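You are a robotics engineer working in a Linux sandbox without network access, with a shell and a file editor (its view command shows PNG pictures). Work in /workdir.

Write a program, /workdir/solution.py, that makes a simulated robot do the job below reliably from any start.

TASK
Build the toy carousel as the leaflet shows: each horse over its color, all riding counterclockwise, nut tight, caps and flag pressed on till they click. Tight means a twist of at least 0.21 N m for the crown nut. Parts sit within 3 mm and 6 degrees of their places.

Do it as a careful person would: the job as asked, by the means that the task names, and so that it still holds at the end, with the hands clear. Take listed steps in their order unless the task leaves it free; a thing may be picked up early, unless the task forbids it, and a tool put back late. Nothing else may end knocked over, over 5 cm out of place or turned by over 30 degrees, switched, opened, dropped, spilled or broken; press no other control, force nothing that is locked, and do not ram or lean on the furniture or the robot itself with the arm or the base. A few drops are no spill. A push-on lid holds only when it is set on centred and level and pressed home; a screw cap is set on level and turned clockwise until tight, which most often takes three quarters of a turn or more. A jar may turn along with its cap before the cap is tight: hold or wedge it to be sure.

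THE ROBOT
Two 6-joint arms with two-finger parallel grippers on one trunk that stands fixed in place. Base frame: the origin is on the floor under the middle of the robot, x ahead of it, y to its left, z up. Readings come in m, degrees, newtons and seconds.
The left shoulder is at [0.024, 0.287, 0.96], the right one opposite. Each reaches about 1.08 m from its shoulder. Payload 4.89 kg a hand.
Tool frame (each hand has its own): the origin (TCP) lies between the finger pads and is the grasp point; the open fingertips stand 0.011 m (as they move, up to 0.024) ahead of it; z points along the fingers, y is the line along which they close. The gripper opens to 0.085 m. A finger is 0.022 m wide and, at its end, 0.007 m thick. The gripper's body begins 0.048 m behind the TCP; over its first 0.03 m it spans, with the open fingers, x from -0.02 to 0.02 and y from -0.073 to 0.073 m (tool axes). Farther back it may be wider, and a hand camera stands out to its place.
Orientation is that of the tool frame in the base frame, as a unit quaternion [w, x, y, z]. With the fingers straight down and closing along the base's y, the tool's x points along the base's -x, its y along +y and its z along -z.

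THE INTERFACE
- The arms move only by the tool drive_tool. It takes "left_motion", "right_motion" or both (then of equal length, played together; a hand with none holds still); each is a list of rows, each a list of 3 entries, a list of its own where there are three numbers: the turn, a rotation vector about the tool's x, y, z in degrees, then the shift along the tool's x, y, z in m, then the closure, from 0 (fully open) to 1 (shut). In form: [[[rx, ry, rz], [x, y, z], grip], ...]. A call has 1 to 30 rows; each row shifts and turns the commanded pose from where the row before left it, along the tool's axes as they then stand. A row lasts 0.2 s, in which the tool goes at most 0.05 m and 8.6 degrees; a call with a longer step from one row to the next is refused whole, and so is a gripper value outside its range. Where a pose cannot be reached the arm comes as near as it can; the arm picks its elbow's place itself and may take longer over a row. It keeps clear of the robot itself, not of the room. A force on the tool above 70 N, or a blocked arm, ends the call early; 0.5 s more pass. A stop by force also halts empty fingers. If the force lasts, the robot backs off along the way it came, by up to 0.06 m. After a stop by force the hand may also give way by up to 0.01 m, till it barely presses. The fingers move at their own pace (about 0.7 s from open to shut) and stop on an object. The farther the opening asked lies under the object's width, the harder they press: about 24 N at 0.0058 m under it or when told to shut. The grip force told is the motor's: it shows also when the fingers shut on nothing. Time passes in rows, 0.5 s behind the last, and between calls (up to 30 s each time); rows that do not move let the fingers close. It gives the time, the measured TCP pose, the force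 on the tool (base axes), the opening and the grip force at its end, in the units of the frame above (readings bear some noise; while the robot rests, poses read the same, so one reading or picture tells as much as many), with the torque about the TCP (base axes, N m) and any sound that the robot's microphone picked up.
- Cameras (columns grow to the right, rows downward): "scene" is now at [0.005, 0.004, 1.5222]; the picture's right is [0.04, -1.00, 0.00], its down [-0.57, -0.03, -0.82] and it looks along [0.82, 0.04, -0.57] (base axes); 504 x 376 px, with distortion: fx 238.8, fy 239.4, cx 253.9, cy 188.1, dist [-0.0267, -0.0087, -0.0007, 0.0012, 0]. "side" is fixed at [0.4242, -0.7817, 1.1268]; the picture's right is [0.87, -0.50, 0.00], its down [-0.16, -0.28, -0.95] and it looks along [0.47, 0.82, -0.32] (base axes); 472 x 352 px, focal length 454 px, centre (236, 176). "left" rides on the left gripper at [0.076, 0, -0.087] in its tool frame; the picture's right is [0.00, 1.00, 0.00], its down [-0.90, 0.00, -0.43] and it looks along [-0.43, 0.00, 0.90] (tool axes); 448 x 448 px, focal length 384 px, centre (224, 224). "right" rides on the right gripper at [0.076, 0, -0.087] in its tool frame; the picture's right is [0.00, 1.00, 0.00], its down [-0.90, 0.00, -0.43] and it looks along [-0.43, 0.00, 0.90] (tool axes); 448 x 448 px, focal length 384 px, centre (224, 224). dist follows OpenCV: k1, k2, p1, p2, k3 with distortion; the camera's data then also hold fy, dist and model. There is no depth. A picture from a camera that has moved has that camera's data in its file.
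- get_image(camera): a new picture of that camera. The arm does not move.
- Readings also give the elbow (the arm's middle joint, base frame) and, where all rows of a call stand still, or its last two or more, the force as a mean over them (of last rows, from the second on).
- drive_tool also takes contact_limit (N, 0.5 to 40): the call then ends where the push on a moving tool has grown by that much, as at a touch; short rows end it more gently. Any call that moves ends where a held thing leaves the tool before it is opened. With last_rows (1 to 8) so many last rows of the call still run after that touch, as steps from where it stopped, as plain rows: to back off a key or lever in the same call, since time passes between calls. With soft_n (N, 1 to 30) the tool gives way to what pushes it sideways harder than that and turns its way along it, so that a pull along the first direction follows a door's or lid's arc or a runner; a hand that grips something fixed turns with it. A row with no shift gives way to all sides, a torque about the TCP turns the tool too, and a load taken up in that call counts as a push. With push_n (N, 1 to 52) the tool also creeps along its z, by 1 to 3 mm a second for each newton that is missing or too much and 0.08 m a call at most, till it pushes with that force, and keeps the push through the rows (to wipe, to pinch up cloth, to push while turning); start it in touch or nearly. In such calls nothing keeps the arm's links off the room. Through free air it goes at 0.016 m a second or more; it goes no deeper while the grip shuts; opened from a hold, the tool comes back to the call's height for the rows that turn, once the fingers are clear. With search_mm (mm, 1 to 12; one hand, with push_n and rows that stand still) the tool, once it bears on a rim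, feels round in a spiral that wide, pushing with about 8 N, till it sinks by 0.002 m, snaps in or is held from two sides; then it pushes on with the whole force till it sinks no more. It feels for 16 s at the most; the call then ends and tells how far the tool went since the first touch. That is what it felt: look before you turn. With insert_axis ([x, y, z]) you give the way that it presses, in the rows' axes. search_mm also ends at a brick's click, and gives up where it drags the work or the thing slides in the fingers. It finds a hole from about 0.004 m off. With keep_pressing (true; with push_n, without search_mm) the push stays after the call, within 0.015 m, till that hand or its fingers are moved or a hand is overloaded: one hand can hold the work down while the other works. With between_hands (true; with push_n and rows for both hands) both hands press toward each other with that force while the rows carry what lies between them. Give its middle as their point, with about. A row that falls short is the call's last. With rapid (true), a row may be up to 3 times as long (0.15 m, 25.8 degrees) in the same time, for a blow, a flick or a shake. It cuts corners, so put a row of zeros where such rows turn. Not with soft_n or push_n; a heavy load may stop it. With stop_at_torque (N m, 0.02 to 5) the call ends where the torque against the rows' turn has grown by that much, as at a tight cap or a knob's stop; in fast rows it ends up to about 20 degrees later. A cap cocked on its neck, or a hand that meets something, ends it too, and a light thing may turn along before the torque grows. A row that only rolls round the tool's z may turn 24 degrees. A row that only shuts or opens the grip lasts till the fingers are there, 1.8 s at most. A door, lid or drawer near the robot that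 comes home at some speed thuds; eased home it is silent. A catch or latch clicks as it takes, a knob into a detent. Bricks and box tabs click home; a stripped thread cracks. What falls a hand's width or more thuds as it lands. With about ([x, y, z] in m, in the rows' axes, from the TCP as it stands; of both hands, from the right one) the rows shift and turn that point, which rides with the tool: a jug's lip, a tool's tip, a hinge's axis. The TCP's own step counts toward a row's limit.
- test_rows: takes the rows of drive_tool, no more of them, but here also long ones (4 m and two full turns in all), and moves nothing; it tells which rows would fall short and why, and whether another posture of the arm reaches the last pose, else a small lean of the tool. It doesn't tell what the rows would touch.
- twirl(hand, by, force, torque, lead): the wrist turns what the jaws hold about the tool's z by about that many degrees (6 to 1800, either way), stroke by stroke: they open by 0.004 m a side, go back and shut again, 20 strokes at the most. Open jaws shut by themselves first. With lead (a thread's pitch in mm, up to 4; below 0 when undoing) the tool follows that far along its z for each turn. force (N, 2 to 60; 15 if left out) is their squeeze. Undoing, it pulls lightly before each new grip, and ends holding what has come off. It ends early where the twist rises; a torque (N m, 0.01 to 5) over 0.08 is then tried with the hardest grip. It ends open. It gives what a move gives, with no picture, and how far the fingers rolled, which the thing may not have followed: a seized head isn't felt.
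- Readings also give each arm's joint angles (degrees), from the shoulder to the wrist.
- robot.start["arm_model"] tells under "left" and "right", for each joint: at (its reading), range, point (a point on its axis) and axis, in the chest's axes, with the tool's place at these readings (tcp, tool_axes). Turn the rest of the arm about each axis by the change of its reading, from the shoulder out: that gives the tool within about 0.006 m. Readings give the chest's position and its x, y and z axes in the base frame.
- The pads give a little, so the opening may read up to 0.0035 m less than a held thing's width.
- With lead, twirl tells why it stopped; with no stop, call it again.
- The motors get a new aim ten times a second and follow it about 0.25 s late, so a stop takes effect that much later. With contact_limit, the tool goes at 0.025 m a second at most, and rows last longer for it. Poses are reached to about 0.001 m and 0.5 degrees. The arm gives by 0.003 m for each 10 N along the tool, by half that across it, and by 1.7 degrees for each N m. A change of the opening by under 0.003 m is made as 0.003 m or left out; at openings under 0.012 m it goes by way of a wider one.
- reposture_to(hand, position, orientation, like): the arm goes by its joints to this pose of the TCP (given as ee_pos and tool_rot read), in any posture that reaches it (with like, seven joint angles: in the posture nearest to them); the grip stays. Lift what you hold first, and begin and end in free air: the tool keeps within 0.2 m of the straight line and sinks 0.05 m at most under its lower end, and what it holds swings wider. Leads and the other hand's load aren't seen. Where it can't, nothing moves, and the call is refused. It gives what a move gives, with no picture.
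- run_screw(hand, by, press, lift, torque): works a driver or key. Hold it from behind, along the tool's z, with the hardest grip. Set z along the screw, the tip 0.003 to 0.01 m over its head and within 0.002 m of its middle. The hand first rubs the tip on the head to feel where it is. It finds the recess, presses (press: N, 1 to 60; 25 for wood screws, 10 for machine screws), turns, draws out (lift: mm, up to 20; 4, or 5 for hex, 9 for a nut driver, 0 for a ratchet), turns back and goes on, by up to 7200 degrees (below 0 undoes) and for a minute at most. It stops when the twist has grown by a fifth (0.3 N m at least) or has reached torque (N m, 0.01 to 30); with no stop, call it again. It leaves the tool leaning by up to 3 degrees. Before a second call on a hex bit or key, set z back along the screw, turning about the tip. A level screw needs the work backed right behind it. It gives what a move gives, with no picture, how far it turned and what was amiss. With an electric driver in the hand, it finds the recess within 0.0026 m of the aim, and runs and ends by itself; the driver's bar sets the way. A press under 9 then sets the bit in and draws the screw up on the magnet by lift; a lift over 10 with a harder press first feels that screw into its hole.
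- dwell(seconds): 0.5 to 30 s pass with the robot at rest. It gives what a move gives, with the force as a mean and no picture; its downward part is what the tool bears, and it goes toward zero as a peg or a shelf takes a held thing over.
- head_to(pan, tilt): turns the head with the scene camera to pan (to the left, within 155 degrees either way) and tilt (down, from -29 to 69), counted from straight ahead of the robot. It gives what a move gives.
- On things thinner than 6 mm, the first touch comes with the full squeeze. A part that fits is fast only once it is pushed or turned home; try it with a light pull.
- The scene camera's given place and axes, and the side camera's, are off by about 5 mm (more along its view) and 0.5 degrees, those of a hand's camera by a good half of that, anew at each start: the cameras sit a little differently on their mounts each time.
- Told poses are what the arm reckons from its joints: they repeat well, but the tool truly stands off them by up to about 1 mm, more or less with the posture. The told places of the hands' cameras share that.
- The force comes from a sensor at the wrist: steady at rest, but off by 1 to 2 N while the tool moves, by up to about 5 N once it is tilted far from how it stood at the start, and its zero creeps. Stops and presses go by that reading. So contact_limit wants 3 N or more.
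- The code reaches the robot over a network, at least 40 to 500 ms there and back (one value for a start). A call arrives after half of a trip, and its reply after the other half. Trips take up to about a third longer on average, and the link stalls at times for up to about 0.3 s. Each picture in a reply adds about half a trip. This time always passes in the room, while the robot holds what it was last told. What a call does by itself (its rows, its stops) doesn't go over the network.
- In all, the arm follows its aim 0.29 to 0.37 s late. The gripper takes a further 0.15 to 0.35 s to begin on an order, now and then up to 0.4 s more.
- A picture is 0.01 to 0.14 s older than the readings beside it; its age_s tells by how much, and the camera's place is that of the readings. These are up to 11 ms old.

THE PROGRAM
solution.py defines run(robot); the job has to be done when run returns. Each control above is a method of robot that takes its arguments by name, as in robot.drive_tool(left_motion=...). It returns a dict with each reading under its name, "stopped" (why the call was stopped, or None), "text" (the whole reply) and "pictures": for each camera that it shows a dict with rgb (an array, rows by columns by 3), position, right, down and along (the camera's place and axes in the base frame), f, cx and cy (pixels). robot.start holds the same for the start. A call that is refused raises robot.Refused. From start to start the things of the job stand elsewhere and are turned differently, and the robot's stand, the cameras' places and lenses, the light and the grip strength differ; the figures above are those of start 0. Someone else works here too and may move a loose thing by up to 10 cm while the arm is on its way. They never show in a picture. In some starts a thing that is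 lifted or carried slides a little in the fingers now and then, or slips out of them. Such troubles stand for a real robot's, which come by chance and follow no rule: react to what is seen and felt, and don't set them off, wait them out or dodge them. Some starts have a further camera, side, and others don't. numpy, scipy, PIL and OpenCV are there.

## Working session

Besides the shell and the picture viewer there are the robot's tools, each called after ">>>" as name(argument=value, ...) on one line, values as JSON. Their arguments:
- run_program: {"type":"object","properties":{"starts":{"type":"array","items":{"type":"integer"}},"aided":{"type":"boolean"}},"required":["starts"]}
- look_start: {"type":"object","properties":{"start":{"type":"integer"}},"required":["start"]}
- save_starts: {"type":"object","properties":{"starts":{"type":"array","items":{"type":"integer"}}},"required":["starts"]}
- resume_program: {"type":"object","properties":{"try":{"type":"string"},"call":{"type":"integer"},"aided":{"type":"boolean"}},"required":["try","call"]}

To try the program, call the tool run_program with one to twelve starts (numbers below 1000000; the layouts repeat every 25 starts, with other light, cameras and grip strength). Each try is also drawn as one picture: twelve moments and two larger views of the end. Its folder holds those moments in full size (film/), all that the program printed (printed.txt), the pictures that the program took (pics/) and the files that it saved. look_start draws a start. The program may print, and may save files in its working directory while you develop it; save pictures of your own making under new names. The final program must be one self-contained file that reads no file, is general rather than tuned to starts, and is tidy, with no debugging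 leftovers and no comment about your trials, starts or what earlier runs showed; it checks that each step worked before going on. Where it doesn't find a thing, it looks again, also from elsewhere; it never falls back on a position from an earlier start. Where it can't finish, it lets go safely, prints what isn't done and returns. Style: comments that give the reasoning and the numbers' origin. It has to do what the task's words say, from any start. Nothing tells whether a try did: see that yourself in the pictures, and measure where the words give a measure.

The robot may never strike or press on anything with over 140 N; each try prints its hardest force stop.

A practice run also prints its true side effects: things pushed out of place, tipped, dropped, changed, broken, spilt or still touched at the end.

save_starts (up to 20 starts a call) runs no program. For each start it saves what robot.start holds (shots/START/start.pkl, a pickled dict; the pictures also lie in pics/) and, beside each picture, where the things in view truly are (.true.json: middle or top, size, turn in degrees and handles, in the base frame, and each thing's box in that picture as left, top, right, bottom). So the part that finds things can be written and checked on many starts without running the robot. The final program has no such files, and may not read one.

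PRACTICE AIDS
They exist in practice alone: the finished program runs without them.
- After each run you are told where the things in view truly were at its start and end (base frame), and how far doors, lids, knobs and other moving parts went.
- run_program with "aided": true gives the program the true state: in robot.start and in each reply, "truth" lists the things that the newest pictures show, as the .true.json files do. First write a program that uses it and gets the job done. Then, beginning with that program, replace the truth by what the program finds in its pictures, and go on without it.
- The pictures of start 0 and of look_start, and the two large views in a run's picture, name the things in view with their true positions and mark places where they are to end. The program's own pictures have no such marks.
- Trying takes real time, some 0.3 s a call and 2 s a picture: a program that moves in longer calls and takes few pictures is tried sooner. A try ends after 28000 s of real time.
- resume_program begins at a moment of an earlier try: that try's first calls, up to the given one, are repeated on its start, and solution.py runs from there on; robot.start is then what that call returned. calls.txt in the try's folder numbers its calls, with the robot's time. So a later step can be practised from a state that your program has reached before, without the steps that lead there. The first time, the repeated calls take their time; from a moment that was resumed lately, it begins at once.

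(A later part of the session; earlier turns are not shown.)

```bash
cd /workdir; cat src/g_job.py | sed -n 1,420p
```

```text
# ---------------------------------------------------------------------------------------
# The job.
# ---------------------------------------------------------------------------------------

HOVER = 0.06            # the hand looks at a part from this far above its grasp,
ABOVE = 0.025           # and at a pin with the part held this far above it
CREEP = 2 * MM          # a row's step where a touch is due: it then ends at under 10 N
TOUCH = 4               # N; the force reading is off by 1 to 2 N in motion
HARDEST = 56            # N; push fits take 45 N at the most
TWIST = 0.3             # N m; well over the 0.21 asked, as the reading is off by about 0.05
PITCH = 1.25            # mm, of the rod's thread
FASTENED = ('cap', 'nut', 'flag')
SEARCHED = ('pole', 'nut', 'flag')      # these are held stiffly enough to be rubbed about
# Offsets for a part that has caught: a widening spiral whose steps cross its middle.
PECKS = np.array([k ** 0.6 * np.array([np.cos(2.6 * k), np.sin(2.6 * k), 0])
                  for k in range(10)]) * 0.9 * MM


class Job:
    def __init__(self, robot):
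        self.robot = robot
        self.world = Planner(robot)
        self.lookout = Lookout(robot, self.world)
        self.deck = self.world.deck
        self.bend = 15          # degrees that an elbow is to have left with the hand over the rod
        self.is_true = False    # the horses were seen to stand right, and nothing hit them since

    def mounted(self, kind):
        return [part for part in self.world.kind(kind) if part.on is self.deck]

    def build(self):
        """Go on step by step. After trouble, look and try anew, a dozen times for each part."""
        self.lookout.survey()
        troubles = Counter()
        for _ in range(150):
            try:
                self.empty_hands()
                self.find_lost()
                if self.advance():
                    return
            except (Trouble, self.robot.Refused) as trouble:
                print(f'Trouble: {trouble}')
                done = sum(part.on is self.deck for part in self.world.parts)
                troubles[done] += 1
                if troubles[done] > 11:
                    raise
        raise Trouble('no headway')

    def advance(self):
        """Work at the first of the leaflet's steps that isn't done. True when all are."""
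        if not self.bring_near():
            return False
        for kind in STEPS:
            if kind == 'canopy' and not self.true_up():
                return False
            if not self.mount_next(kind):
                return False
        return True

    def find_lost(self):
        """What is nowhere to be seen may have got under the canopy."""
        try:
            self.lookout.find_lost()
        except Trouble:
            if not self.uncover():
                raise
            self.lookout.find_lost()

    # -- Taking and setting down --------------------------------------------------------

    def reach_for(self, move):
        """Hover over the part till it is seen to lie still, then go down round it."""
        world, arm, part = self.world, move.arm, move.part
        for _ in range(3):
            before = part.pose
            world.go(arm, moved(part.pose @ inv(move.grasp), HOVER * UP), move.opening)
            self.lookout.look(arm, part)
            if part.lost or part.on and part.on.lost:
                raise Trouble(f'the {part.name} is not where it was')
            if part.kind != 'horse' and not is_upright(before):
                # However far it is seen to be rolled, the closing line stays level.
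                roll = spin(turn_of(inv(before) @ part.pose)[2])
                move.grasp, move.to = move.grasp @ roll, move.to @ roll
            if norm(part.pose[:3, 3] - before[:3, 3]) < 4 * MM:
                break
        else:
            raise Trouble(f'the {part.name} keeps moving')
        T = part.pose @ inv(move.grasp)
        posts = world.posts(part, *world.pole_at(part.pose))
        if np.isinf(world.rate(arm, T[None], (move.opening,), posts, margin=0)):
            raise Trouble(f'the {part.name} has to be taken in another way')
        self.descend(arm, T)

    def descend(self, arm, T):
        arm.play(arm.line(moved(T, 0.03 * UP), 0.02))
        if arm.play(arm.line(T, 4 * MM), touch=TOUCH + 1) and arm.aim[2, 3] > T[2, 3] + 3 * MM:
            raise Trouble('the fingers met something on their way down')

    def pick(self, move):
        arm, part = move.arm, move.part
        self.reach_for(move)
        arm.set_opening(0)
        width = arm.read('gripper_width')
        if not 0.8 * move.width - 1.5 * MM < width < move.width + 4 * MM:
            arm.set_opening(move.opening)
            part.lost = part.fallen = part.kind in STEPS
            raise Trouble(f'the fingers missed the {part.name}')
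        # The pads centre the part and square it up; what is left of the arm's error is a
        # turn about the closing line and a shift across it.
        error = inv(arm.measured()) @ part.pose @ inv(move.grasp)
        arm.taken = pose(turn_of(error) * (0, 1, 0), error[:3, 3] * (1, 0, 1)) @ move.grasp
        arm.load, arm.grasp, arm.width = part, arm.taken, width
        arm.origin, part.on = (part.pose, part.on), None

    def release(self, arm):
        part = arm.load
        self.world.relocate(part, arm.measured() @ arm.grasp)
        arm.load = None
        arm.set_opening(min(arm.width + RELEASE, WIDE_OPEN))

    def put_down(self, arm, to):
        """Lower the held part till the table takes it."""
        world, part = self.world, arm.load
        to = moved(to, (world.table - put(to, part.shape.corners)[:, 2].min()) * UP)
        world.go(arm, moved(to @ inv(arm.grasp), 0.02 * UP))
        self.lookout.look(arm)
        T = to @ inv(arm.grasp)
        arm.play(arm.line(moved(T, 0.02 * UP)))
        arm.play(arm.line(moved(T, -3 * MM * UP), CREEP), touch=TOUCH)
        self.release(arm)
        world.relocate(part, moved(part.pose, (to[2, 3] - part.pose[2, 3]) * UP))
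        part.lost = part.fallen = not is_upright(to)      # it may roll or topple
        # A part that was turned over may overhang the fingers, so they leave along their length.
        back = arm.aim @ shift(z=-0.04)
        if arm.reaches(arm.joints(back)):
            arm.play(arm.line(back, 0.015))

    def transfer(self, move):
        self.is_true &= move.part is not self.deck
        self.pick(move)
        self.put_down(move.arm, move.to)

    def put_away(self, arm):
        """Lay the held part on a free spot, as it was taken; a pole goes back in the rack."""
        world, part = self.world, arm.load
        was, holder = arm.origin
        if holder is world.rack and not holder.lost:
            world.go(arm, moved(was @ inv(arm.grasp), 0.04 * UP))
            view = self.lookout.look(arm)
            if not holder.lost and self.lower(arm, was, moved(was, 19 * MM * UP), view.tool):
                self.release(arm)
                part.on = holder
                return
        T = stood_up(was) if is_upright(was) else was
        stops = [set_down(part.shape, spin(heading) @ T, spot)
                 for spot in world.spots(part) for heading in range(0, 360, 45)]
        cost = world.rate(arm, np.reshape(stops, (-1, 4, 4)) @ inv(arm.grasp),
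                          (arm.width, arm.width + RELEASE), world.posts(), 0.03, -3 * MM)
        if not np.isfinite(cost).any():
            raise Trouble(f'there is no place to put the {part.name} down')
        self.put_down(arm, stops[cost.argmin()])
        part.lost = part.fallen = part is not self.deck     # it may have been seen wrongly

    def empty_hands(self):
        """After trouble: note what has fallen, and put away what is still held."""
        for arm in self.world.arms:
            part = arm.load
            if part and arm.holds():
                self.put_away(arm)
            elif part:
                T = arm.measured() @ arm.grasp
                T = set_down(part.shape, T, np.r_[T[:2, 3], self.world.table])
                self.world.relocate(part, T)
                arm.load, part.lost, part.fallen = None, True, part is not self.deck
                self.is_true &= norm((T - self.deck.pose)[:2, 3]) > part.shape.radius + 0.2
                self.robot.dwell(seconds=2)     # it may still be rolling
                arm.set_opening(min(arm.width + RELEASE, WIDE_OPEN))

    # -- Mounting -------------------------------------------------------------------------

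    def mount_next(self, kind):
        """Mount one more part of a kind, or make the last one fast. True when all are done."""
        world = self.world
        for part in self.mounted(kind):
            if kind in FASTENED and not part.fast and part.tries < (7 if kind == 'nut' else 3):
                if kind != 'flag' or not self.set_right(part):
                    part.tries += 1
                    (self.tighten if kind == 'nut' else self.press)(part)
                return False
        loose = [part for part in world.kind(kind) if part.on is not self.deck]
        if not loose:
            return True
        move, disc = self.choose(kind, loose)
        if move is None:
            if self.bend < 45 and all(map(world.can_take, loose)):
                self.bend += 10     # it is their places that no hand gets to
            else:
                self.set_free(loose)
            return False
        if kind == 'canopy' and not move.is_relay:
            # Once held, it hides the whole carousel from the camera.
            if self.lookout.visit(move.arm, self.deck.pose[:3, 3] + 0.12 * UP, 0.24):
                self.lookout.look(move.arm)
        self.pick(move)
        move.part.disc = disc
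        if move.is_relay:
            self.put_down(move.arm, move.to)
        else:
            self.insert(move.arm, move.to)
        return False

    def choose(self, kind, loose):
        """The next carry. The far discs come first, while nothing stands before them."""
        world, deck = self.world, self.deck
        taken = [part.disc for part in self.mounted(kind)]
        discs = [None] if len(world.kind(kind)) == 1 else sorted(
            (c for c in COLOURS if c not in taken), key=lambda c: -(deck.pose @ SEATS[c])[0, 3])
        rise, plans = (STEPS[kind][1] + 15) * MM, []
        for way, disc in product((world.direct, world.relay), discs):
            move = cheapest(way(part, deck.pose @ seat_of(kind, disc), rise)
                            for part in loose if kind != 'horse' or part.colour == disc)
            if move and move.cost < GOOD + 10 * move.is_relay:
                return move, disc
            plans += [(move, disc)] if move else []
        return min(plans, key=lambda plan: plan[0].cost, default=(None, None))

    def set_free(self, parts):
        """No hand gets at these parts: push one out, or else take away what hems it in."""
        if any(map(self.shove, parts)):
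            return
        move = next(filter(None, map(self.world.make_room, parts)), None)
        if move:
            self.transfer(move)
        elif not (self.uncover() or self.pluck(parts)):
            for part in parts:
                part.lost = part.fallen = True      # it may have been seen wrongly
            raise Trouble(f'no way was found to bring a {parts[0].kind} to its place')

    def shove(self, part):
        """Push a part out of a tight place. Tells whether there was a way."""
        world, before = self.world, part.pose
        stroke = part.nudges < 3 and not world.can_take(part) and world.stroke(part)
        if not stroke:
            return False
        part.nudges += 1
        arm, start, end = stroke
        world.go(arm, moved(start, HOVER * UP), 0.0)
        self.lookout.look(arm)
        if not part.lost and norm((part.pose - before)[:3, 3]) < 4 * MM:
            self.descend(arm, start)
            arm.play(arm.line(end, 5 * MM), touch=2 * TOUCH)
            part.pose = moved(part.pose, (arm.aim - start)[:3, 3])
            part.lost = part.fallen = True
        return True

    def pluck(self, parts):
        """Fetch a part out from among those on the deck, which yield: the horses swing, and a
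        pole's tip goes 5 mm either way. Tells whether there was a way."""
        self.world.squeeze = 8 * MM
        try:
            move = cheapest(self.world.aside(part, part.pose) for part in parts)
            if move:
                self.transfer(move)
            return bool(move)
        finally:
            self.world.squeeze = 0.0

    def uncover(self):
        """Take the canopy off again, if no nut holds it. Tells whether it did."""
        canopy = self.world.canopy
        is_loose = canopy.on and not canopy.lost and not self.mounted('nut')
        move = is_loose and self.world.aside(canopy, canopy.pose)
        if move:
            self.is_true = False
            self.pick(move)
            move.arm.nudge(STEPS['canopy'][1] * MM * UP, 5 * MM)
            self.put_down(move.arm, move.to)
        return bool(move)

    def target(self, part, to, view):
        """The held part's pose at its seat, and where it first meets the pin's tip or the
        hole. A round part keeps the heading of the pose to."""
        seat = self.deck.pose @ seat_of(part.kind, part.disc)
        if part.shape.is_round:
            seat = moved(to, seat[:3, 3] - to[:3, 3])
        if part.disc is None:
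            seat = moved(seat, np.r_[self.lookout.rod_top(view)[:2] - seat[:2, 3], 0])
        entry = moved(seat, STEPS[part.kind][1] * MM * UP)
        for pole in self.world.pole_at(seat):
            entry[:2, 3] = put(pole.pose, POLE.height * UP[None])[0, :2]
        return seat, entry

    def hover(self, arm, to):
        """Hold the part over its entry, so high that the pin still shows past it, and look
        till it is seen to be there. Gives the seat, the entry and the tool's pose."""
        world, part = self.world, arm.load
        seat, entry = self.target(part, to, None)
        for _ in range(4):
            # If the carousel was moved, a round part may have to be turned to suit the arm.
            turns = wrap(HEADINGS) if part.shape.is_round else np.zeros(1)
            cost = abs(turns) / 4 + world.rate(
                arm, seat @ spin(turns) @ inv(arm.grasp), (arm.width, arm.width + RELEASE),
                world.posts(*world.pole_at(seat)), entry[2, 3] - seat[2, 3], 0)
            if np.isinf(cost.min()):
                raise Trouble(f'the {part.name} does not get to its place as it is held')
            turn = spin(turns[cost.argmin()])
            T = moved(entry @ turn, ABOVE * UP) @ inv(arm.grasp)
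            if norm(T[:2, 3] - arm.aim[:2, 3]) < 0.01 and norm(turn_of(inv(T) @ arm.aim)) < 8:
                arm.play(arm.line(T, 0.01))
            else:
                world.go(arm, T)
            view = self.lookout.look(arm, *world.pole_at(seat))
            if self.lookout.anchor().lost:
                raise Trouble('the carousel is not where it was')
            seat, entry = self.target(part, seat @ turn, view)
            if (norm(part.pose[:2, 3] - entry[:2, 3]) < 3 * MM
                    and norm(turn_of(inv(part.pose) @ entry)) < 1.5):
                break
        return seat, entry, view.tool

    def insert(self, arm, to):
        part = arm.load
        part.clicks = self.clicks()
        for _ in range(3):
            to, entry, tool = self.hover(arm, to)
            if self.lower(arm, to, entry, tool):
                break
        else:
            raise Trouble(f'the {part.name} does not go on')
        if part.kind == 'cap':
            # Held, it stays level and its pole upright; at about 20 N the fingers slide.
            self.push(arm, part, 20, 5 * MM)
        if part.kind == 'horse':
            self.rock_back(arm, to)
        self.release(arm)
        part.on, part.tries, part.nudges = self.deck, 0, 0
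        part.pose = moved(to, (self.world.set_on(part)[2, 3] - to[2, 3]) * UP)
        self.confirm(arm, part)

    def lower(self, arm, seat, entry, tool):
        """Bring the held part from over its entry down to its seat; True if it got there,
        else it is drawn back. tool is the tool's pose as the last picture told it."""
        depth, rest = entry[2, 3] - seat[2, 3], STEPS[arm.load.kind][2] * MM
        if self.engage(arm, moved(arm.aim, entry[:3, 3] - (tool @ arm.grasp)[:3, 3]), entry):
            # A leaning pole is met at its tip, and then drawn upright.
            if norm(seat[:2, 3] - entry[:2, 3]) > 0.5 * MM:
                arm.nudge(np.r_[seat[:2, 3] - entry[:2, 3], 0], CREEP)
            # A long part rubs on its pin with up to 8 N, and may catch on the rod's steps.
            for attempt, limit in enumerate((6, 8, 10, 10, 12, 12)):
                if arm.height(seat) < rest + 2.5 * MM:
                    return True
                if attempt:
                    # Rubbed to and fro under a light push, it drops as it crosses the middle.
                    arm.play([moved(arm.aim, 0.65 * by - 1.5 * MM * UP)
                              for by in np.repeat(PECKS[7::-1], 2, axis=0)])
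                arm.nudge(-(arm.height(seat) + 2 * MM) * UP, CREEP, limit + 4 * (depth > 0.03))
            # It may only have slid in the fingers; from so near, its weight takes it home.
            if arm.height(seat) < min(depth - 3 * MM, 14 * MM):
                return True
        arm.nudge((ABOVE - arm.height(entry)) * UP, 5 * MM)
        return False

    def engage(self, arm, start, entry):
        """Get the held part's bore over its pin, or a pole into its hole. By the pictures it
        is at its entry when the tool is at start, but they err by up to 2 mm."""
        def sinks(limit):
            arm.nudge((start[2, 3] - 8 * MM - arm.aim[2, 3]) * UP, CREEP, limit)
            return arm.height(entry) < -3 * MM

        kind = arm.load.kind
        for attempt, offset in enumerate(PECKS):
            arm.nudge(np.r_[(start[:3, 3] + offset - arm.aim[:3, 3])[:2], 0], 0.01)
            if sinks(TOUCH):
                return True
            early = arm.height(entry)
            if early > 12 * MM:
                return False
            if early > 1 * MM and attempt == 0:
                # It hangs lower than was thought. If it was seen in the fingers, it is that
                # much farther along the camera's line of sight.
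                sight = (arm.aim @ arm.grasp)[:3, 3] - put(arm.aim, CAMERA_PLACE[None])[0]
                by = -early * (UP if kind == 'pole' else sight / sight[2])
                arm.taken = arm.grasp = inv(arm.aim) @ moved(arm.aim @ arm.grasp, by)
                start = moved(start, -by)
            if kind in SEARCHED:
                # A firmer push comes first: it may be on the slope of the mouth already.
                if not sinks(2 * TOUCH):
                    arm.feel_for_hole()
                return arm.height(entry) < -3 * MM
            # It is lifted for each new try, since rubbing would only drag a pole along.
            arm.nudge(3 * MM * UP)
        return False

    def rock_back(self, arm, seat):
        """A horse is heavier in front and tips its pole forward as far as the hole lets it.
        Drawn back once, it levers the pole's foot to the front of the hole, and itself comes
        to the back of its play on the pole. Then both stay upright."""
        unloaded = moved(arm.aim, (arm.read('ee_pos')[2] - arm.aim[2, 3]) * UP)
        arm.play([moved(unloaded, -back * MM * seat[:3, 0])
                  for back in (0, 2, 3.5, 3.5, 3.5, 2.6, 1.7, 0.8)])

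    def confirm(self, arm, part):
        """See that a part which was let go sits where it should."""
        arm.play(arm.through(self.world.climb(arm, arm.aim, 0.045)[1:], arm.aim))
        fit = self.lookout.look(arm, part).fits.get(part)
        if fit and fit.share > 0.5 and fit.support < 0.3 and fit.count > 15:
            part.on, part.lost, part.fallen, part.fast = None, True, True, False
            raise Trouble(f'the {part.name} did not stay in its place')

    # -- Making fast ----------------------------------------------------------------------

    def clicks(self):
        return sum(arm.clicks for arm in self.world.arms)

    def push(self, arm, part, most, travel):
        """Press down, harder step by step, till the part clicks, the force is the most
        allowed or the hand has gone so far."""
        # The arm gives twice as much along the tool as across it. The aim allows for that and
```

```bash
cd /workdir; sed -n 420,560p src/g_job.py; cat src/f_look.py
```

```text
        # The arm gives twice as much along the tool as across it. The aim allows for that and
        # keeps the hand in its place, for a pole under load leans wherever it is let.
        step = arm.aim[:3, :3] @ (GIVE * -8 * arm.aim[2, :3])
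        start = arm.read('ee_pos')
        for _ in range(16):
            gone, force = start - arm.read('ee_pos'), arm.read('wrist_force') - arm.idle_force
            part.fast = self.clicks() > part.clicks
            if part.fast or force[2] > most or gone[2] > travel:
                return
            arm.play([moved(arm.aim, step + 0.7 * gone * (1, 1, 0))], rest=3)

    def press(self, part):
        """Push a cap or the flag home with the fingertips. On the flag they stand 7 mm
        apart, astride its staff and pennant."""
        world, is_flag = self.world, part.kind == 'flag'
        opening, top = (7 * MM, 16.6 * MM) if is_flag else (0.0, CAP.height)
        headings = bearing(part.pose[:2, 0]) + (np.array([0, 180]) if is_flag else HEADINGS)
        # A leaning hand bears with the lower edge of its tips, which are 22 mm wide.
        T = np.concatenate([tool_at((0, 0, top), headings, tilt)
                            @ shift(np.sign(tilt) * 10.5 * MM, 0, -fingertip(opening))
                            for tilt in (0, *range(10, 50, 5), -10, -20, -30)])
        posts = world.posts(part, *world.pole_at(part.pose))
        best = world.best_pose(moved(T, part.pose[:3, 3]), (opening,), posts, 0.03)
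        if best is None:
            raise Trouble(f'no hand gets at the {part.name}')
        arm, T, before = *best, part.pose[:3, 3]
        world.go(arm, moved(T, 0.035 * UP), opening)
        self.lookout.look(arm, part)
        if self.lookout.anchor().lost or norm(part.pose[:3, 3] - before) > 8 * MM:
            return
        arm.play(arm.line(moved(T, part.pose[:3, 3] - before + 8 * MM * UP), 0.01), rest=4)
        if arm.nudge(-16 * MM * UP, CREEP, TOUCH):
            self.push(arm, part, HARDEST, 8 * MM)
        self.confirm(arm, part)
        part.fast = self.clicks() > part.clicks

    def tighten(self, nut):
        """Screw the nut down by two more turns, or till it is tight."""
        world, opening = self.world, 27 * MM + ROOM
        T = world.over_rod(self.deck.pose, nut.pose[2, 3] - self.deck.pose[2, 3] + 3 * MM)
        best = world.best_pose(T, (opening,), world.posts(), 0.0)
        if best is None:
            raise Trouble('no hand gets upright over the nut')
        arm, T = best
        world.go(arm, world.raised(arm, T, 0.04), opening)
        view = self.lookout.look(arm, nut)
        if self.lookout.anchor().lost or norm(self.deck.pose[:2, 3] - T[:2, 3]) > 8 * MM:
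            return
        place = np.r_[self.lookout.rod_top(view)[:2], nut.pose[2, 3] + 3 * MM + fingertip(27 * MM)]
        T = moved(T, place - T[:3, 3])
        arm.play(arm.through(world.climb(arm, T, 0.02)[:0:-1], arm.aim))
        if arm.play(arm.line(T, CREEP), touch=TOUCH) and arm.aim[2, 3] > T[2, 3] + 3 * MM:
            raise Trouble('the fingers met something on their way down')
        stop = arm.note(self.robot.twirl(hand=arm.name, by=720, lead=PITCH, torque=TWIST))
        nut.pose = moved(nut.pose, (arm.measured()[2, 3] - T[2, 3]) * UP)
        arm.aim = arm.measured()
        arm.set_opening(opening)
        self.confirm(arm, nut)
        gap = nut.pose[2, 3] - self.deck.pose[2, 3] - STEPS['nut'][0] * MM
        nut.fast = 'torque asked for' in (stop or '') and gap < 2.5 * MM

    def true_up(self):
        """Look the horses over while they can still be got at. True if all stand right."""
        if not (self.is_true or self.mounted('nut') or self.uncover()):
            self.lookout.inspect(self.mounted('horse'))
            self.is_true = not any([self.set_right(horse) for horse in self.mounted('horse')])
        return self.is_true or bool(self.mounted('nut'))

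    def set_right(self, part):
        """Take a mounted part anew if it is turned by over 3 degrees, or leans so far that a
        cap on it is over 2.5 mm off (the job allows 6 and 3). Tells whether it did."""
        world, to = self.world, self.world.set_on(part)
        is_off = abs(turn_of(inv(part.pose) @ to)[2]) > 3 or lean(part.pose) > 1.5
        move = is_off and part.nudges < 5 and world.carry(part, part.pose, to, 0)
        if not move:
            return False
        part.nudges += 1
        self.reach_for(move)
        arm, to = move.arm, world.set_on(part)
        arm.set_opening(0)
        arm.play(np.array(arm.line(to, CREEP, part.pose)) @ inv(move.grasp))
        if part.kind == 'horse':
            self.rock_back(arm, to)
        arm.set_opening(move.width + RELEASE)
        part.pose = to
        self.confirm(arm, part)
        return True

    def bring_near(self):
        """The nut is turned with the hand upright over the rod. If the deck stands too far off
        for that, it is carried the least way that will do; parts in that way go first."""
        def cost(T):
            things = world.in_the_way(deck, T, 12 * MM)
            way = norm((T - deck.pose)[:2, 3]) + sum(p.shape.radius for p in things)
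            return np.inf if world.rack in things else way

        world, deck = self.world, self.deck
        if world.is_near(deck.pose, self.bend):
            return True
        if world.canopy.on:
            return not self.uncover()
        places = [moved(deck.pose, np.r_[by, 0])
                  for by in grid((-0.16, -0.08), (0, 0.085), 0.008).reshape(-1, 2)]
        to = min((T for T in places if world.is_near(T, self.bend + 5)), key=cost, default=None)
        if to is None or np.isinf(cost(to)):
            return True
        things = world.in_the_way(deck, to, 12 * MM)
        move = cheapest([world.aside(part, part.pose, deck.posts(to)) for part in things]
                        or [world.carry(deck, deck.pose, to, 0.03)])
        if move:
            self.transfer(move)
        return not (move or any(map(self.shove, things)))

    def finish(self):
        """Let go of everything, get clear, and tell what isn't done."""
        try:
            self.empty_hands()
            for arm in self.world.arms:
                self.world.park(arm)
        except (Trouble, self.robot.Refused) as trouble:
            print(f'Not done: getting the hands clear, as {trouble}.')
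        for kind in STEPS:
            parts = self.world.kind(kind)
            left = [p for p in parts if p.on is not self.deck or kind in FASTENED and not p.fast]
            if left:
                print(f'Not done: {kind} ({len(left)} of {len(parts)}).')


def run(robot):
    job = Job(robot)
    try:
        job.build()
    except (Trouble, robot.Refused) as trouble:
        print(f'Giving up: {trouble}')
    job.finish()


# ---------------------------------------------------------------------------------------
# Keeping track: every picture is checked against all that should show in it.
# ---------------------------------------------------------------------------------------

# Tool poses (x, y to the arm's own side, height over the table, heading, tilt) from which a
# hand's camera takes in its half of all that the arms can reach.
LOOKOUTS = ((0.66, 0.14, 0.32, 0, 0), (0.66, 0.44, 0.32, 0, 0), (0.83, 0.42, 0.31, 10, 8),
            (0.82, 0.15, 0.31, -10, 8))
# Headings and tilts that see the deck from all sides, for finding the camera's error.
AROUND = ((-80, 0), (-45, 25), (0, 35), (45, 25), (80, 0), (0, 0))
# No loose part stands taller than 0.115 m.
UNKNOWN_GROUND = np.array([0.8, 0, 0.115, 0.8])


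class Lookout:
    def __init__(self, robot, world):
        self.robot, self.world = robot, world

    def others(self, *without):
        return [(p.shape, p.pose) for p in self.world.parts
                if not (p.lost or p in without or p.on and p.on.lost)]

    def anchor(self):
        """The part by which the carousel is seen from above."""
        return self.world.canopy if self.world.canopy.on else self.world.deck

    def snap(self, arm):
        picture = arm.listen(self.robot.get_image(camera=arm.name))['pictures'][arm.name]
        arm.idle_force = arm.read('wrist_force')
        view = View(picture, arm.eye, arm.read('gripper_width'))
        arm.eye.note(arm.measured(), view.told)
        if arm.eye.table_colour is None:
            arm.eye.learn_table(view.rgb)
        arm.aim = moved(arm.aim, view.tool[:3, 3] - arm.aim[:3, 3])
        cells = self.world.cells
        pixels = view.project(np.dstack([cells, np.full(cells.shape[:2], self.world.table)]))
        is_table = view.sample(view.odds[..., :1], pixels)[..., 0] > 0.6
        self.world.bare |= view.inside(pixels) & is_table
        return view

    def set_level(self, arm):
        """The arms' heights differ by a millimetre or two; all go by the one at work."""
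        world = self.world
        for part in world.parts:
            if part.pose is not None:
                part.pose = moved(part.pose, (arm.eye.table_height - world.table) * UP)
        world.table = arm.eye.table_height

    def look(self, arm, *closely):
        """Take a picture and bring all poses up to date. The anchor and the parts named are
        measured; for other loose things it is enough that they are still there."""
        self.set_level(arm)
        view, anchor = self.snap(arm), self.anchor()
        view.fits = {}
        if arm.load:
            self.measure_grasp(view, arm)
        loose = [p for p in self.world.parts if p.on is None and p is not self.world.deck]
        for part in dict.fromkeys([anchor, *closely, *loose]):
            if not (part.lost or part is arm.load or part.on and part.on.lost) and view.shows(part):
                self.track(view, part, part is anchor or part in closely)
        for part in self.world.parts:
            if part.lost and not part.fallen:
                self.spot(part, [view])
        return view

    def refit(self, view, part, T, reach=16):
        """The part's fit near T, with the play that it has where it is. One picture tells
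        little along its line of sight, so heights are taken from what the part rests on."""
        world, others, pivot = self.world, self.others(part), None
        if part is self.anchor():
            # This height is left a little free, so that the errors of arm and camera are
            # the same for the carousel as for the part in the hand.
            T = moved(T, (world.table - world.deck.pose[2, 3]) * UP)
            free = slack(part, T, 3, 0.8)
        elif part.on is world.rack:
            free, pivot = freedom((1.3, 1.3, 0), (0.5, 0.5, 0)), T[:3, 3]
        elif part.on is world.deck:
            seat = world.deck.pose @ seat_of(part.kind, part.disc)
            T = moved(stood_up(T), np.r_[seat[:2, 3] - T[:2, 3], 0])
            free = slack(part, T, 0.7, 1.5 * (part.kind == 'nut'))
            if part.disc:
                # A pole leans by up to 3 degrees in its hole, with all that is on it.
                free = freedom((1.5, 1.5, 8 * has_heading(part, T)), (0.4, 0.4, 0))
                pivot = (world.deck.pose @ SEATS[part.disc])[:3, 3] + 20 * MM * UP
        else:
            free = slack(part, T, 4, 0)
        # A horse on its pole can swing all the way round, and a flag roll as it is taken.
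        swings = part.kind == 'flag' or part.kind == 'horse' and part.on is world.deck
        fits = []
        for turn in sorted(range(-150, 181, 30), key=abs) if swings else [0]:
            fits.append(Fit([view], part.shape, T @ spin(turn), others, free, reach, pivot))
            if fits[-1].support > (0.9 if part.kind == 'flag' else 0.6) or fits[0].share < 0.4:
                break
        # A pennant seen edge on has no outline to be wrong with, so more edges count for more.
        return max(fits, key=lambda fit: fit.agreement * fit.count ** 0.3)

    def track(self, view, part, closely):
        world = self.world
        if not closely:
            outline = Outline(view, part.shape, part.pose, self.others(part), 4)
            if outline.share < 0.6 or outline.support(part.pose)[0] > 0.45:
                return
        fit = view.fits[part] = self.refit(view, part, part.pose, 16 if closely else 10)
        if part is self.anchor():
            if fit.support > (0.5 if fit.count > 50 else 0.85) and fit.count > 20:
                world.relocate(world.deck, fit.pose @ inv(part.pose) @ world.deck.pose)
            elif fit.support < 0.5 and fit.count > 50:
                part.lost = True
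        elif fit.support > 0.55 and fit.share > 0.3:
            world.relocate(part, fit.pose)
        elif fit.support < 0.35 and fit.share > 0.5 and fit.count > 20:
            part.lost = part.on is not world.deck

    def measure_grasp(self, view, arm):
        """Where the held part truly is: as it was taken, or else slid down and turned about
        the closing line. A held pole mirrors what lies under it, so it is placed by feel."""
        part, closing = arm.load, view.tool[:3, 1]
        axes = np.transpose([np.cross(closing, UP), closing, UP])
        others, fits = self.others(part), []
        for slid in (0, 4, 11) if part.kind != 'pole' else ():
            free = freedom((0.5, 5 if slid else 1.5, 0.7), (0.7, 0.5, 3 if slid else 0.5), axes)
            fits.append(Fit([view], part.shape, moved(view.tool @ arm.taken, -slid * MM * UP),
                            others, free, 16, view.tool[:3, 3]))
            if fits[-1].support > 0.65 and fits[-1].strain < 3.5:
                break
        best = max(fits, key=lambda fit: fit.agreement - fit.strain ** 2 / 200, default=None)
        if best:
            view.fits[part] = best
        if best and best.support > 0.5:
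            arm.grasp = inv(view.tool) @ best.pose
        self.world.relocate(part, view.tool @ arm.grasp)

    def rod_top(self, view):
        """The rod's tip. The canopy has some play on the rod, so where it stands in for the
        deck the tip is measured on its own."""
        T = self.world.deck.pose
        if view and self.world.canopy.on:
            fit = Fit([view], ROD_END, T, self.others(self.world.deck),
                      freedom((0, 0, 0), (0.7, 0.7, 0.4)), 6)
            T = fit.pose if fit.support > 0.6 and fit.count > 20 else T
        return put(T, ROD_END.height * UP[None])[0]

    def spot(self, part, views):
        """Search pictures for a part that stands or lies as it did before, but elsewhere."""
        world = self.world
        if part.kind == 'pole' and (part.pose is None or is_upright(part.pose)):
            return False
        carousel = part is world.canopy and part.on
        level = world.table + (STEPS['canopy'][0] * MM if carousel else 0)
        rests = FLAG_RESTS if part.kind == 'flag' else [shift()]
        if part.pose is not None and not is_upright(part.pose):
            rests = [part.pose]
        for view in views:
            fit = search([view], part, self.others(part), level, rests,
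                         15 if part is world.deck and part.pose is None else 0)
            if fit:
                self.found(part, fit.pose)
                return True
        return False

    def found(self, part, T):
        world = self.world
        if part is world.rack and part.pose is None:
            for pole, hole in zip(world.kind('pole'), RACK_HOLES):
                pole.pose, pole.on = T @ hole, part
        if part.pose is None:
            part.pose = T
        elif part is world.rack and T[:3, 0] @ part.pose[:3, 0] < 0:
            world.relocate(part, T @ spin(180))     # its two ends look alike
        elif part is world.canopy and part.on:
            world.relocate(world.deck, moved(world.deck.pose, T[:3, 3] - part.pose[:3, 3]))
        else:
            world.relocate(part, T)
        for other in world.parts:
            if other is part or other.on is part:
                other.lost = other.fallen = False

    def visit(self, arm, target, distance, heading=0.0, tilt=0.0):
        """Bring the arm's camera to bear on a point, if it can get there."""
        T = self.world.viewpoint(arm, target, distance, heading, tilt)
        if T is not None:
            self.world.go(arm, T, WIDE_OPEN)
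        return T is not None

    def tour(self, arm):
        """Goes through the arm's lookouts, yielding at each."""
        for x, y, z, heading, tilt in LOOKOUTS:
            place = (x, -arm.side * y, self.world.table + z)
            self.world.go(arm, tool_at(place, -arm.side * heading, tilt), WIDE_OPEN)
            yield

    def survey(self):
        """Each hand finds its camera's error on the deck, then the parts on its side."""
        world = self.world
        world.caution = [UNKNOWN_GROUND + (0, 0, world.table, 0)]
        for arm in world.arms[::-1]:
            self.adjust(arm)
            views = [self.snap(arm) for _ in self.tour(arm)]
            for part in world.parts:
                if part.lost:
                    self.spot(part, views)
        world.caution = []
        self.find_lost()

    def adjust(self, arm):
        """Calibrates a camera. The views keep wide of the rod and must all agree, as the deck
        may be moved meanwhile."""
        world, deck = self.world, self.world.deck
        for _ in range(4):
            deck.lost = True
            if not any(self.spot(deck, [self.snap(arm)]) for _ in self.tour(arm)):
                continue
            world.caution[1:], views = [deck.posts() + (0, 0, 0, STRAYS)], []
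            for heading, tilt in AROUND:
                if self.visit(arm, deck.pose[:3, 3] + DECK_TOP * UP, 0.29, heading, tilt):
                    views.append(self.snap(arm))
                    if Fit(views[-1:], DECK, deck.pose, [], slack(deck, deck.pose, 6, 6),
                           16).support < 0.55:
                        break
            else:
                T, support = calibrate(arm.eye, views, deck.pose)
                if support > 0.65:
                    arm.eye.table_height = T[2, 3]
                    self.set_level(arm)
                    deck.pose = T
                    return
            arm.eye.error = shift()
        raise Trouble('the deck was not found')

    def find_lost(self):
        """Find all that isn't where it was, the carousel first. Meanwhile the hands stay high."""
        world = self.world
        while lost := [part for part in [self.anchor(), *world.parts] if part.lost]:
            world.caution = [UNKNOWN_GROUND + (0, 0, world.table, 0)]
            try:
                self.find(lost[0])
            finally:
                world.caution = []

    def show(self, point, distance, heading, tilt):
        """The arm that was brought to look at a point; None if neither can."""
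        for arm in sorted(self.world.arms, key=lambda arm: norm(point - arm.base)):
            if self.visit(arm, point, distance, heading, tilt):
                return arm
        return None

    def inspect(self, parts):
        """Measure parts on the deck, from as many sides as it takes to see each one well."""
        parts = sorted(parts, key=lambda part: -part.pose[0, 3])
        for heading, tilt in ((0, 10), (50, 10), (-50, 10), (0, 0), (25, 25), (-25, 25)) * 2:
            arm = parts and self.show(parts[0].middle(), 0.22, heading, tilt)
            if arm:
                fits = self.look(arm, *parts).fits
                if self.anchor().lost:
                    raise Trouble('the carousel is not where it was')
                parts = [part for part in parts if part not in fits
                         or fits[part].support < 0.6 or fits[part].share < 0.6]

    def find(self, part):
        """Look for a part round where it was, from several sides, then all over the table."""
        def sights():
            if part.pose is not None:
                near = np.r_[part.middle()[:2], self.world.table + 0.03]
                for heading, tilt in ((0, -10), (70, 0), (-70, 0), (0, 20)):
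                    yield self.show(near, 0.33, heading, tilt)
            for arm in self.world.arms:
                yield from (arm for _ in self.tour(arm))

        for arm in filter(None, sights()):
            view = self.look(arm)
            is_loose = part.kind in STEPS and part.on is not self.world.deck
            if part.lost and is_loose and not self.is_seated(part, view):
                self.examine(part, view)
            if not part.lost:
                return
        raise Trouble(f'the {part.name} was not found')

    def is_seated(self, part, view):
        """A part that slipped when it was on its pin already has slid down to its seat."""
        deck = self.world.deck
        is_taken = any(p.on is deck and p.disc == part.disc for p in self.world.kind(part.kind))
        if is_taken or part.pose is None or norm(part.pose[:2, 3] - deck.pose[:2, 3]) > 0.1:
            return False
        part.on = deck
        fit = self.refit(view, part, self.world.set_on(part))
        if fit.support > 0.6 and fit.share > 0.4:
            part.pose, part.lost, part.fallen, deck.lost = fit.pose, False, False, False
        else:
            part.on = None
        return not part.lost

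    def examine(self, part, view):
        """A fallen part may lie in any way, also on or against other things. One picture can't
        tell how, so a likely patch of its colour is looked at from three sides."""
        world, others, shape = self.world, self.others(part), part.shape
        for blob in stray_blobs(view, part, others, world.table)[:4]:
            # It is a little above what its line of sight would meet without it.
            (colour,), (distance,) = view.trace(blob[None], others)
            level = view.camera[2, 3] + view.rays(blob)[2] * distance
            if colour != 'stripes':
                level = np.clip(level, world.table, world.table + DECK_TOP)
            hints = [Fit([view], shape, T, others, freedom((10, 10, 10), (4, 4, 12)), 16)
                     for T in guesses(view, part, others, blob, level, attitudes(part), 6)]
            hints = [fit for fit in hints if min(fit.support, fit.ground, fit.share + 0.1) > 0.4]
            if not hints:
                continue
            heart = put(max(hints, key=lambda fit: fit.agreement).pose, shape.heart[None])[0]
            arms = (self.show(heart, 0.2 + shape.radius, heading, tilt)
                    for heading, tilt in ((0, 0), (65, 15), (-65, 15), (30, 25), (-30, 25)))
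            views = [self.snap(arm) for arm in islice(filter(None, arms), 3)]
            fit = tumbled((views + [view])[:3], part, others, heart)
            if fit.support > 0.55:
                self.found(part, self.settled(part, fit.pose))
                part.on = None
                return

    def settled(self, part, T):
        """A measured pose, made exact where it is clear how the part must stand."""
        # The column's ends look alike; carried toward the deck, it topples that way.
        onward = unit((self.world.deck.pose - T)[:3, 3] * (1, 1, 0))
        if part.kind == 'column' and T[:3, 2] @ (UP + onward) < 0:
            T = T @ shift(z=COLUMN.height) @ pitch(180)
        if np.radians(lean(T)) * part.shape.radius < 2 * MM:
            T = stood_up(T)
            if T[2, 3] < self.world.table + 3 * MM:
                T[2, 3] = self.world.table
        return T
```

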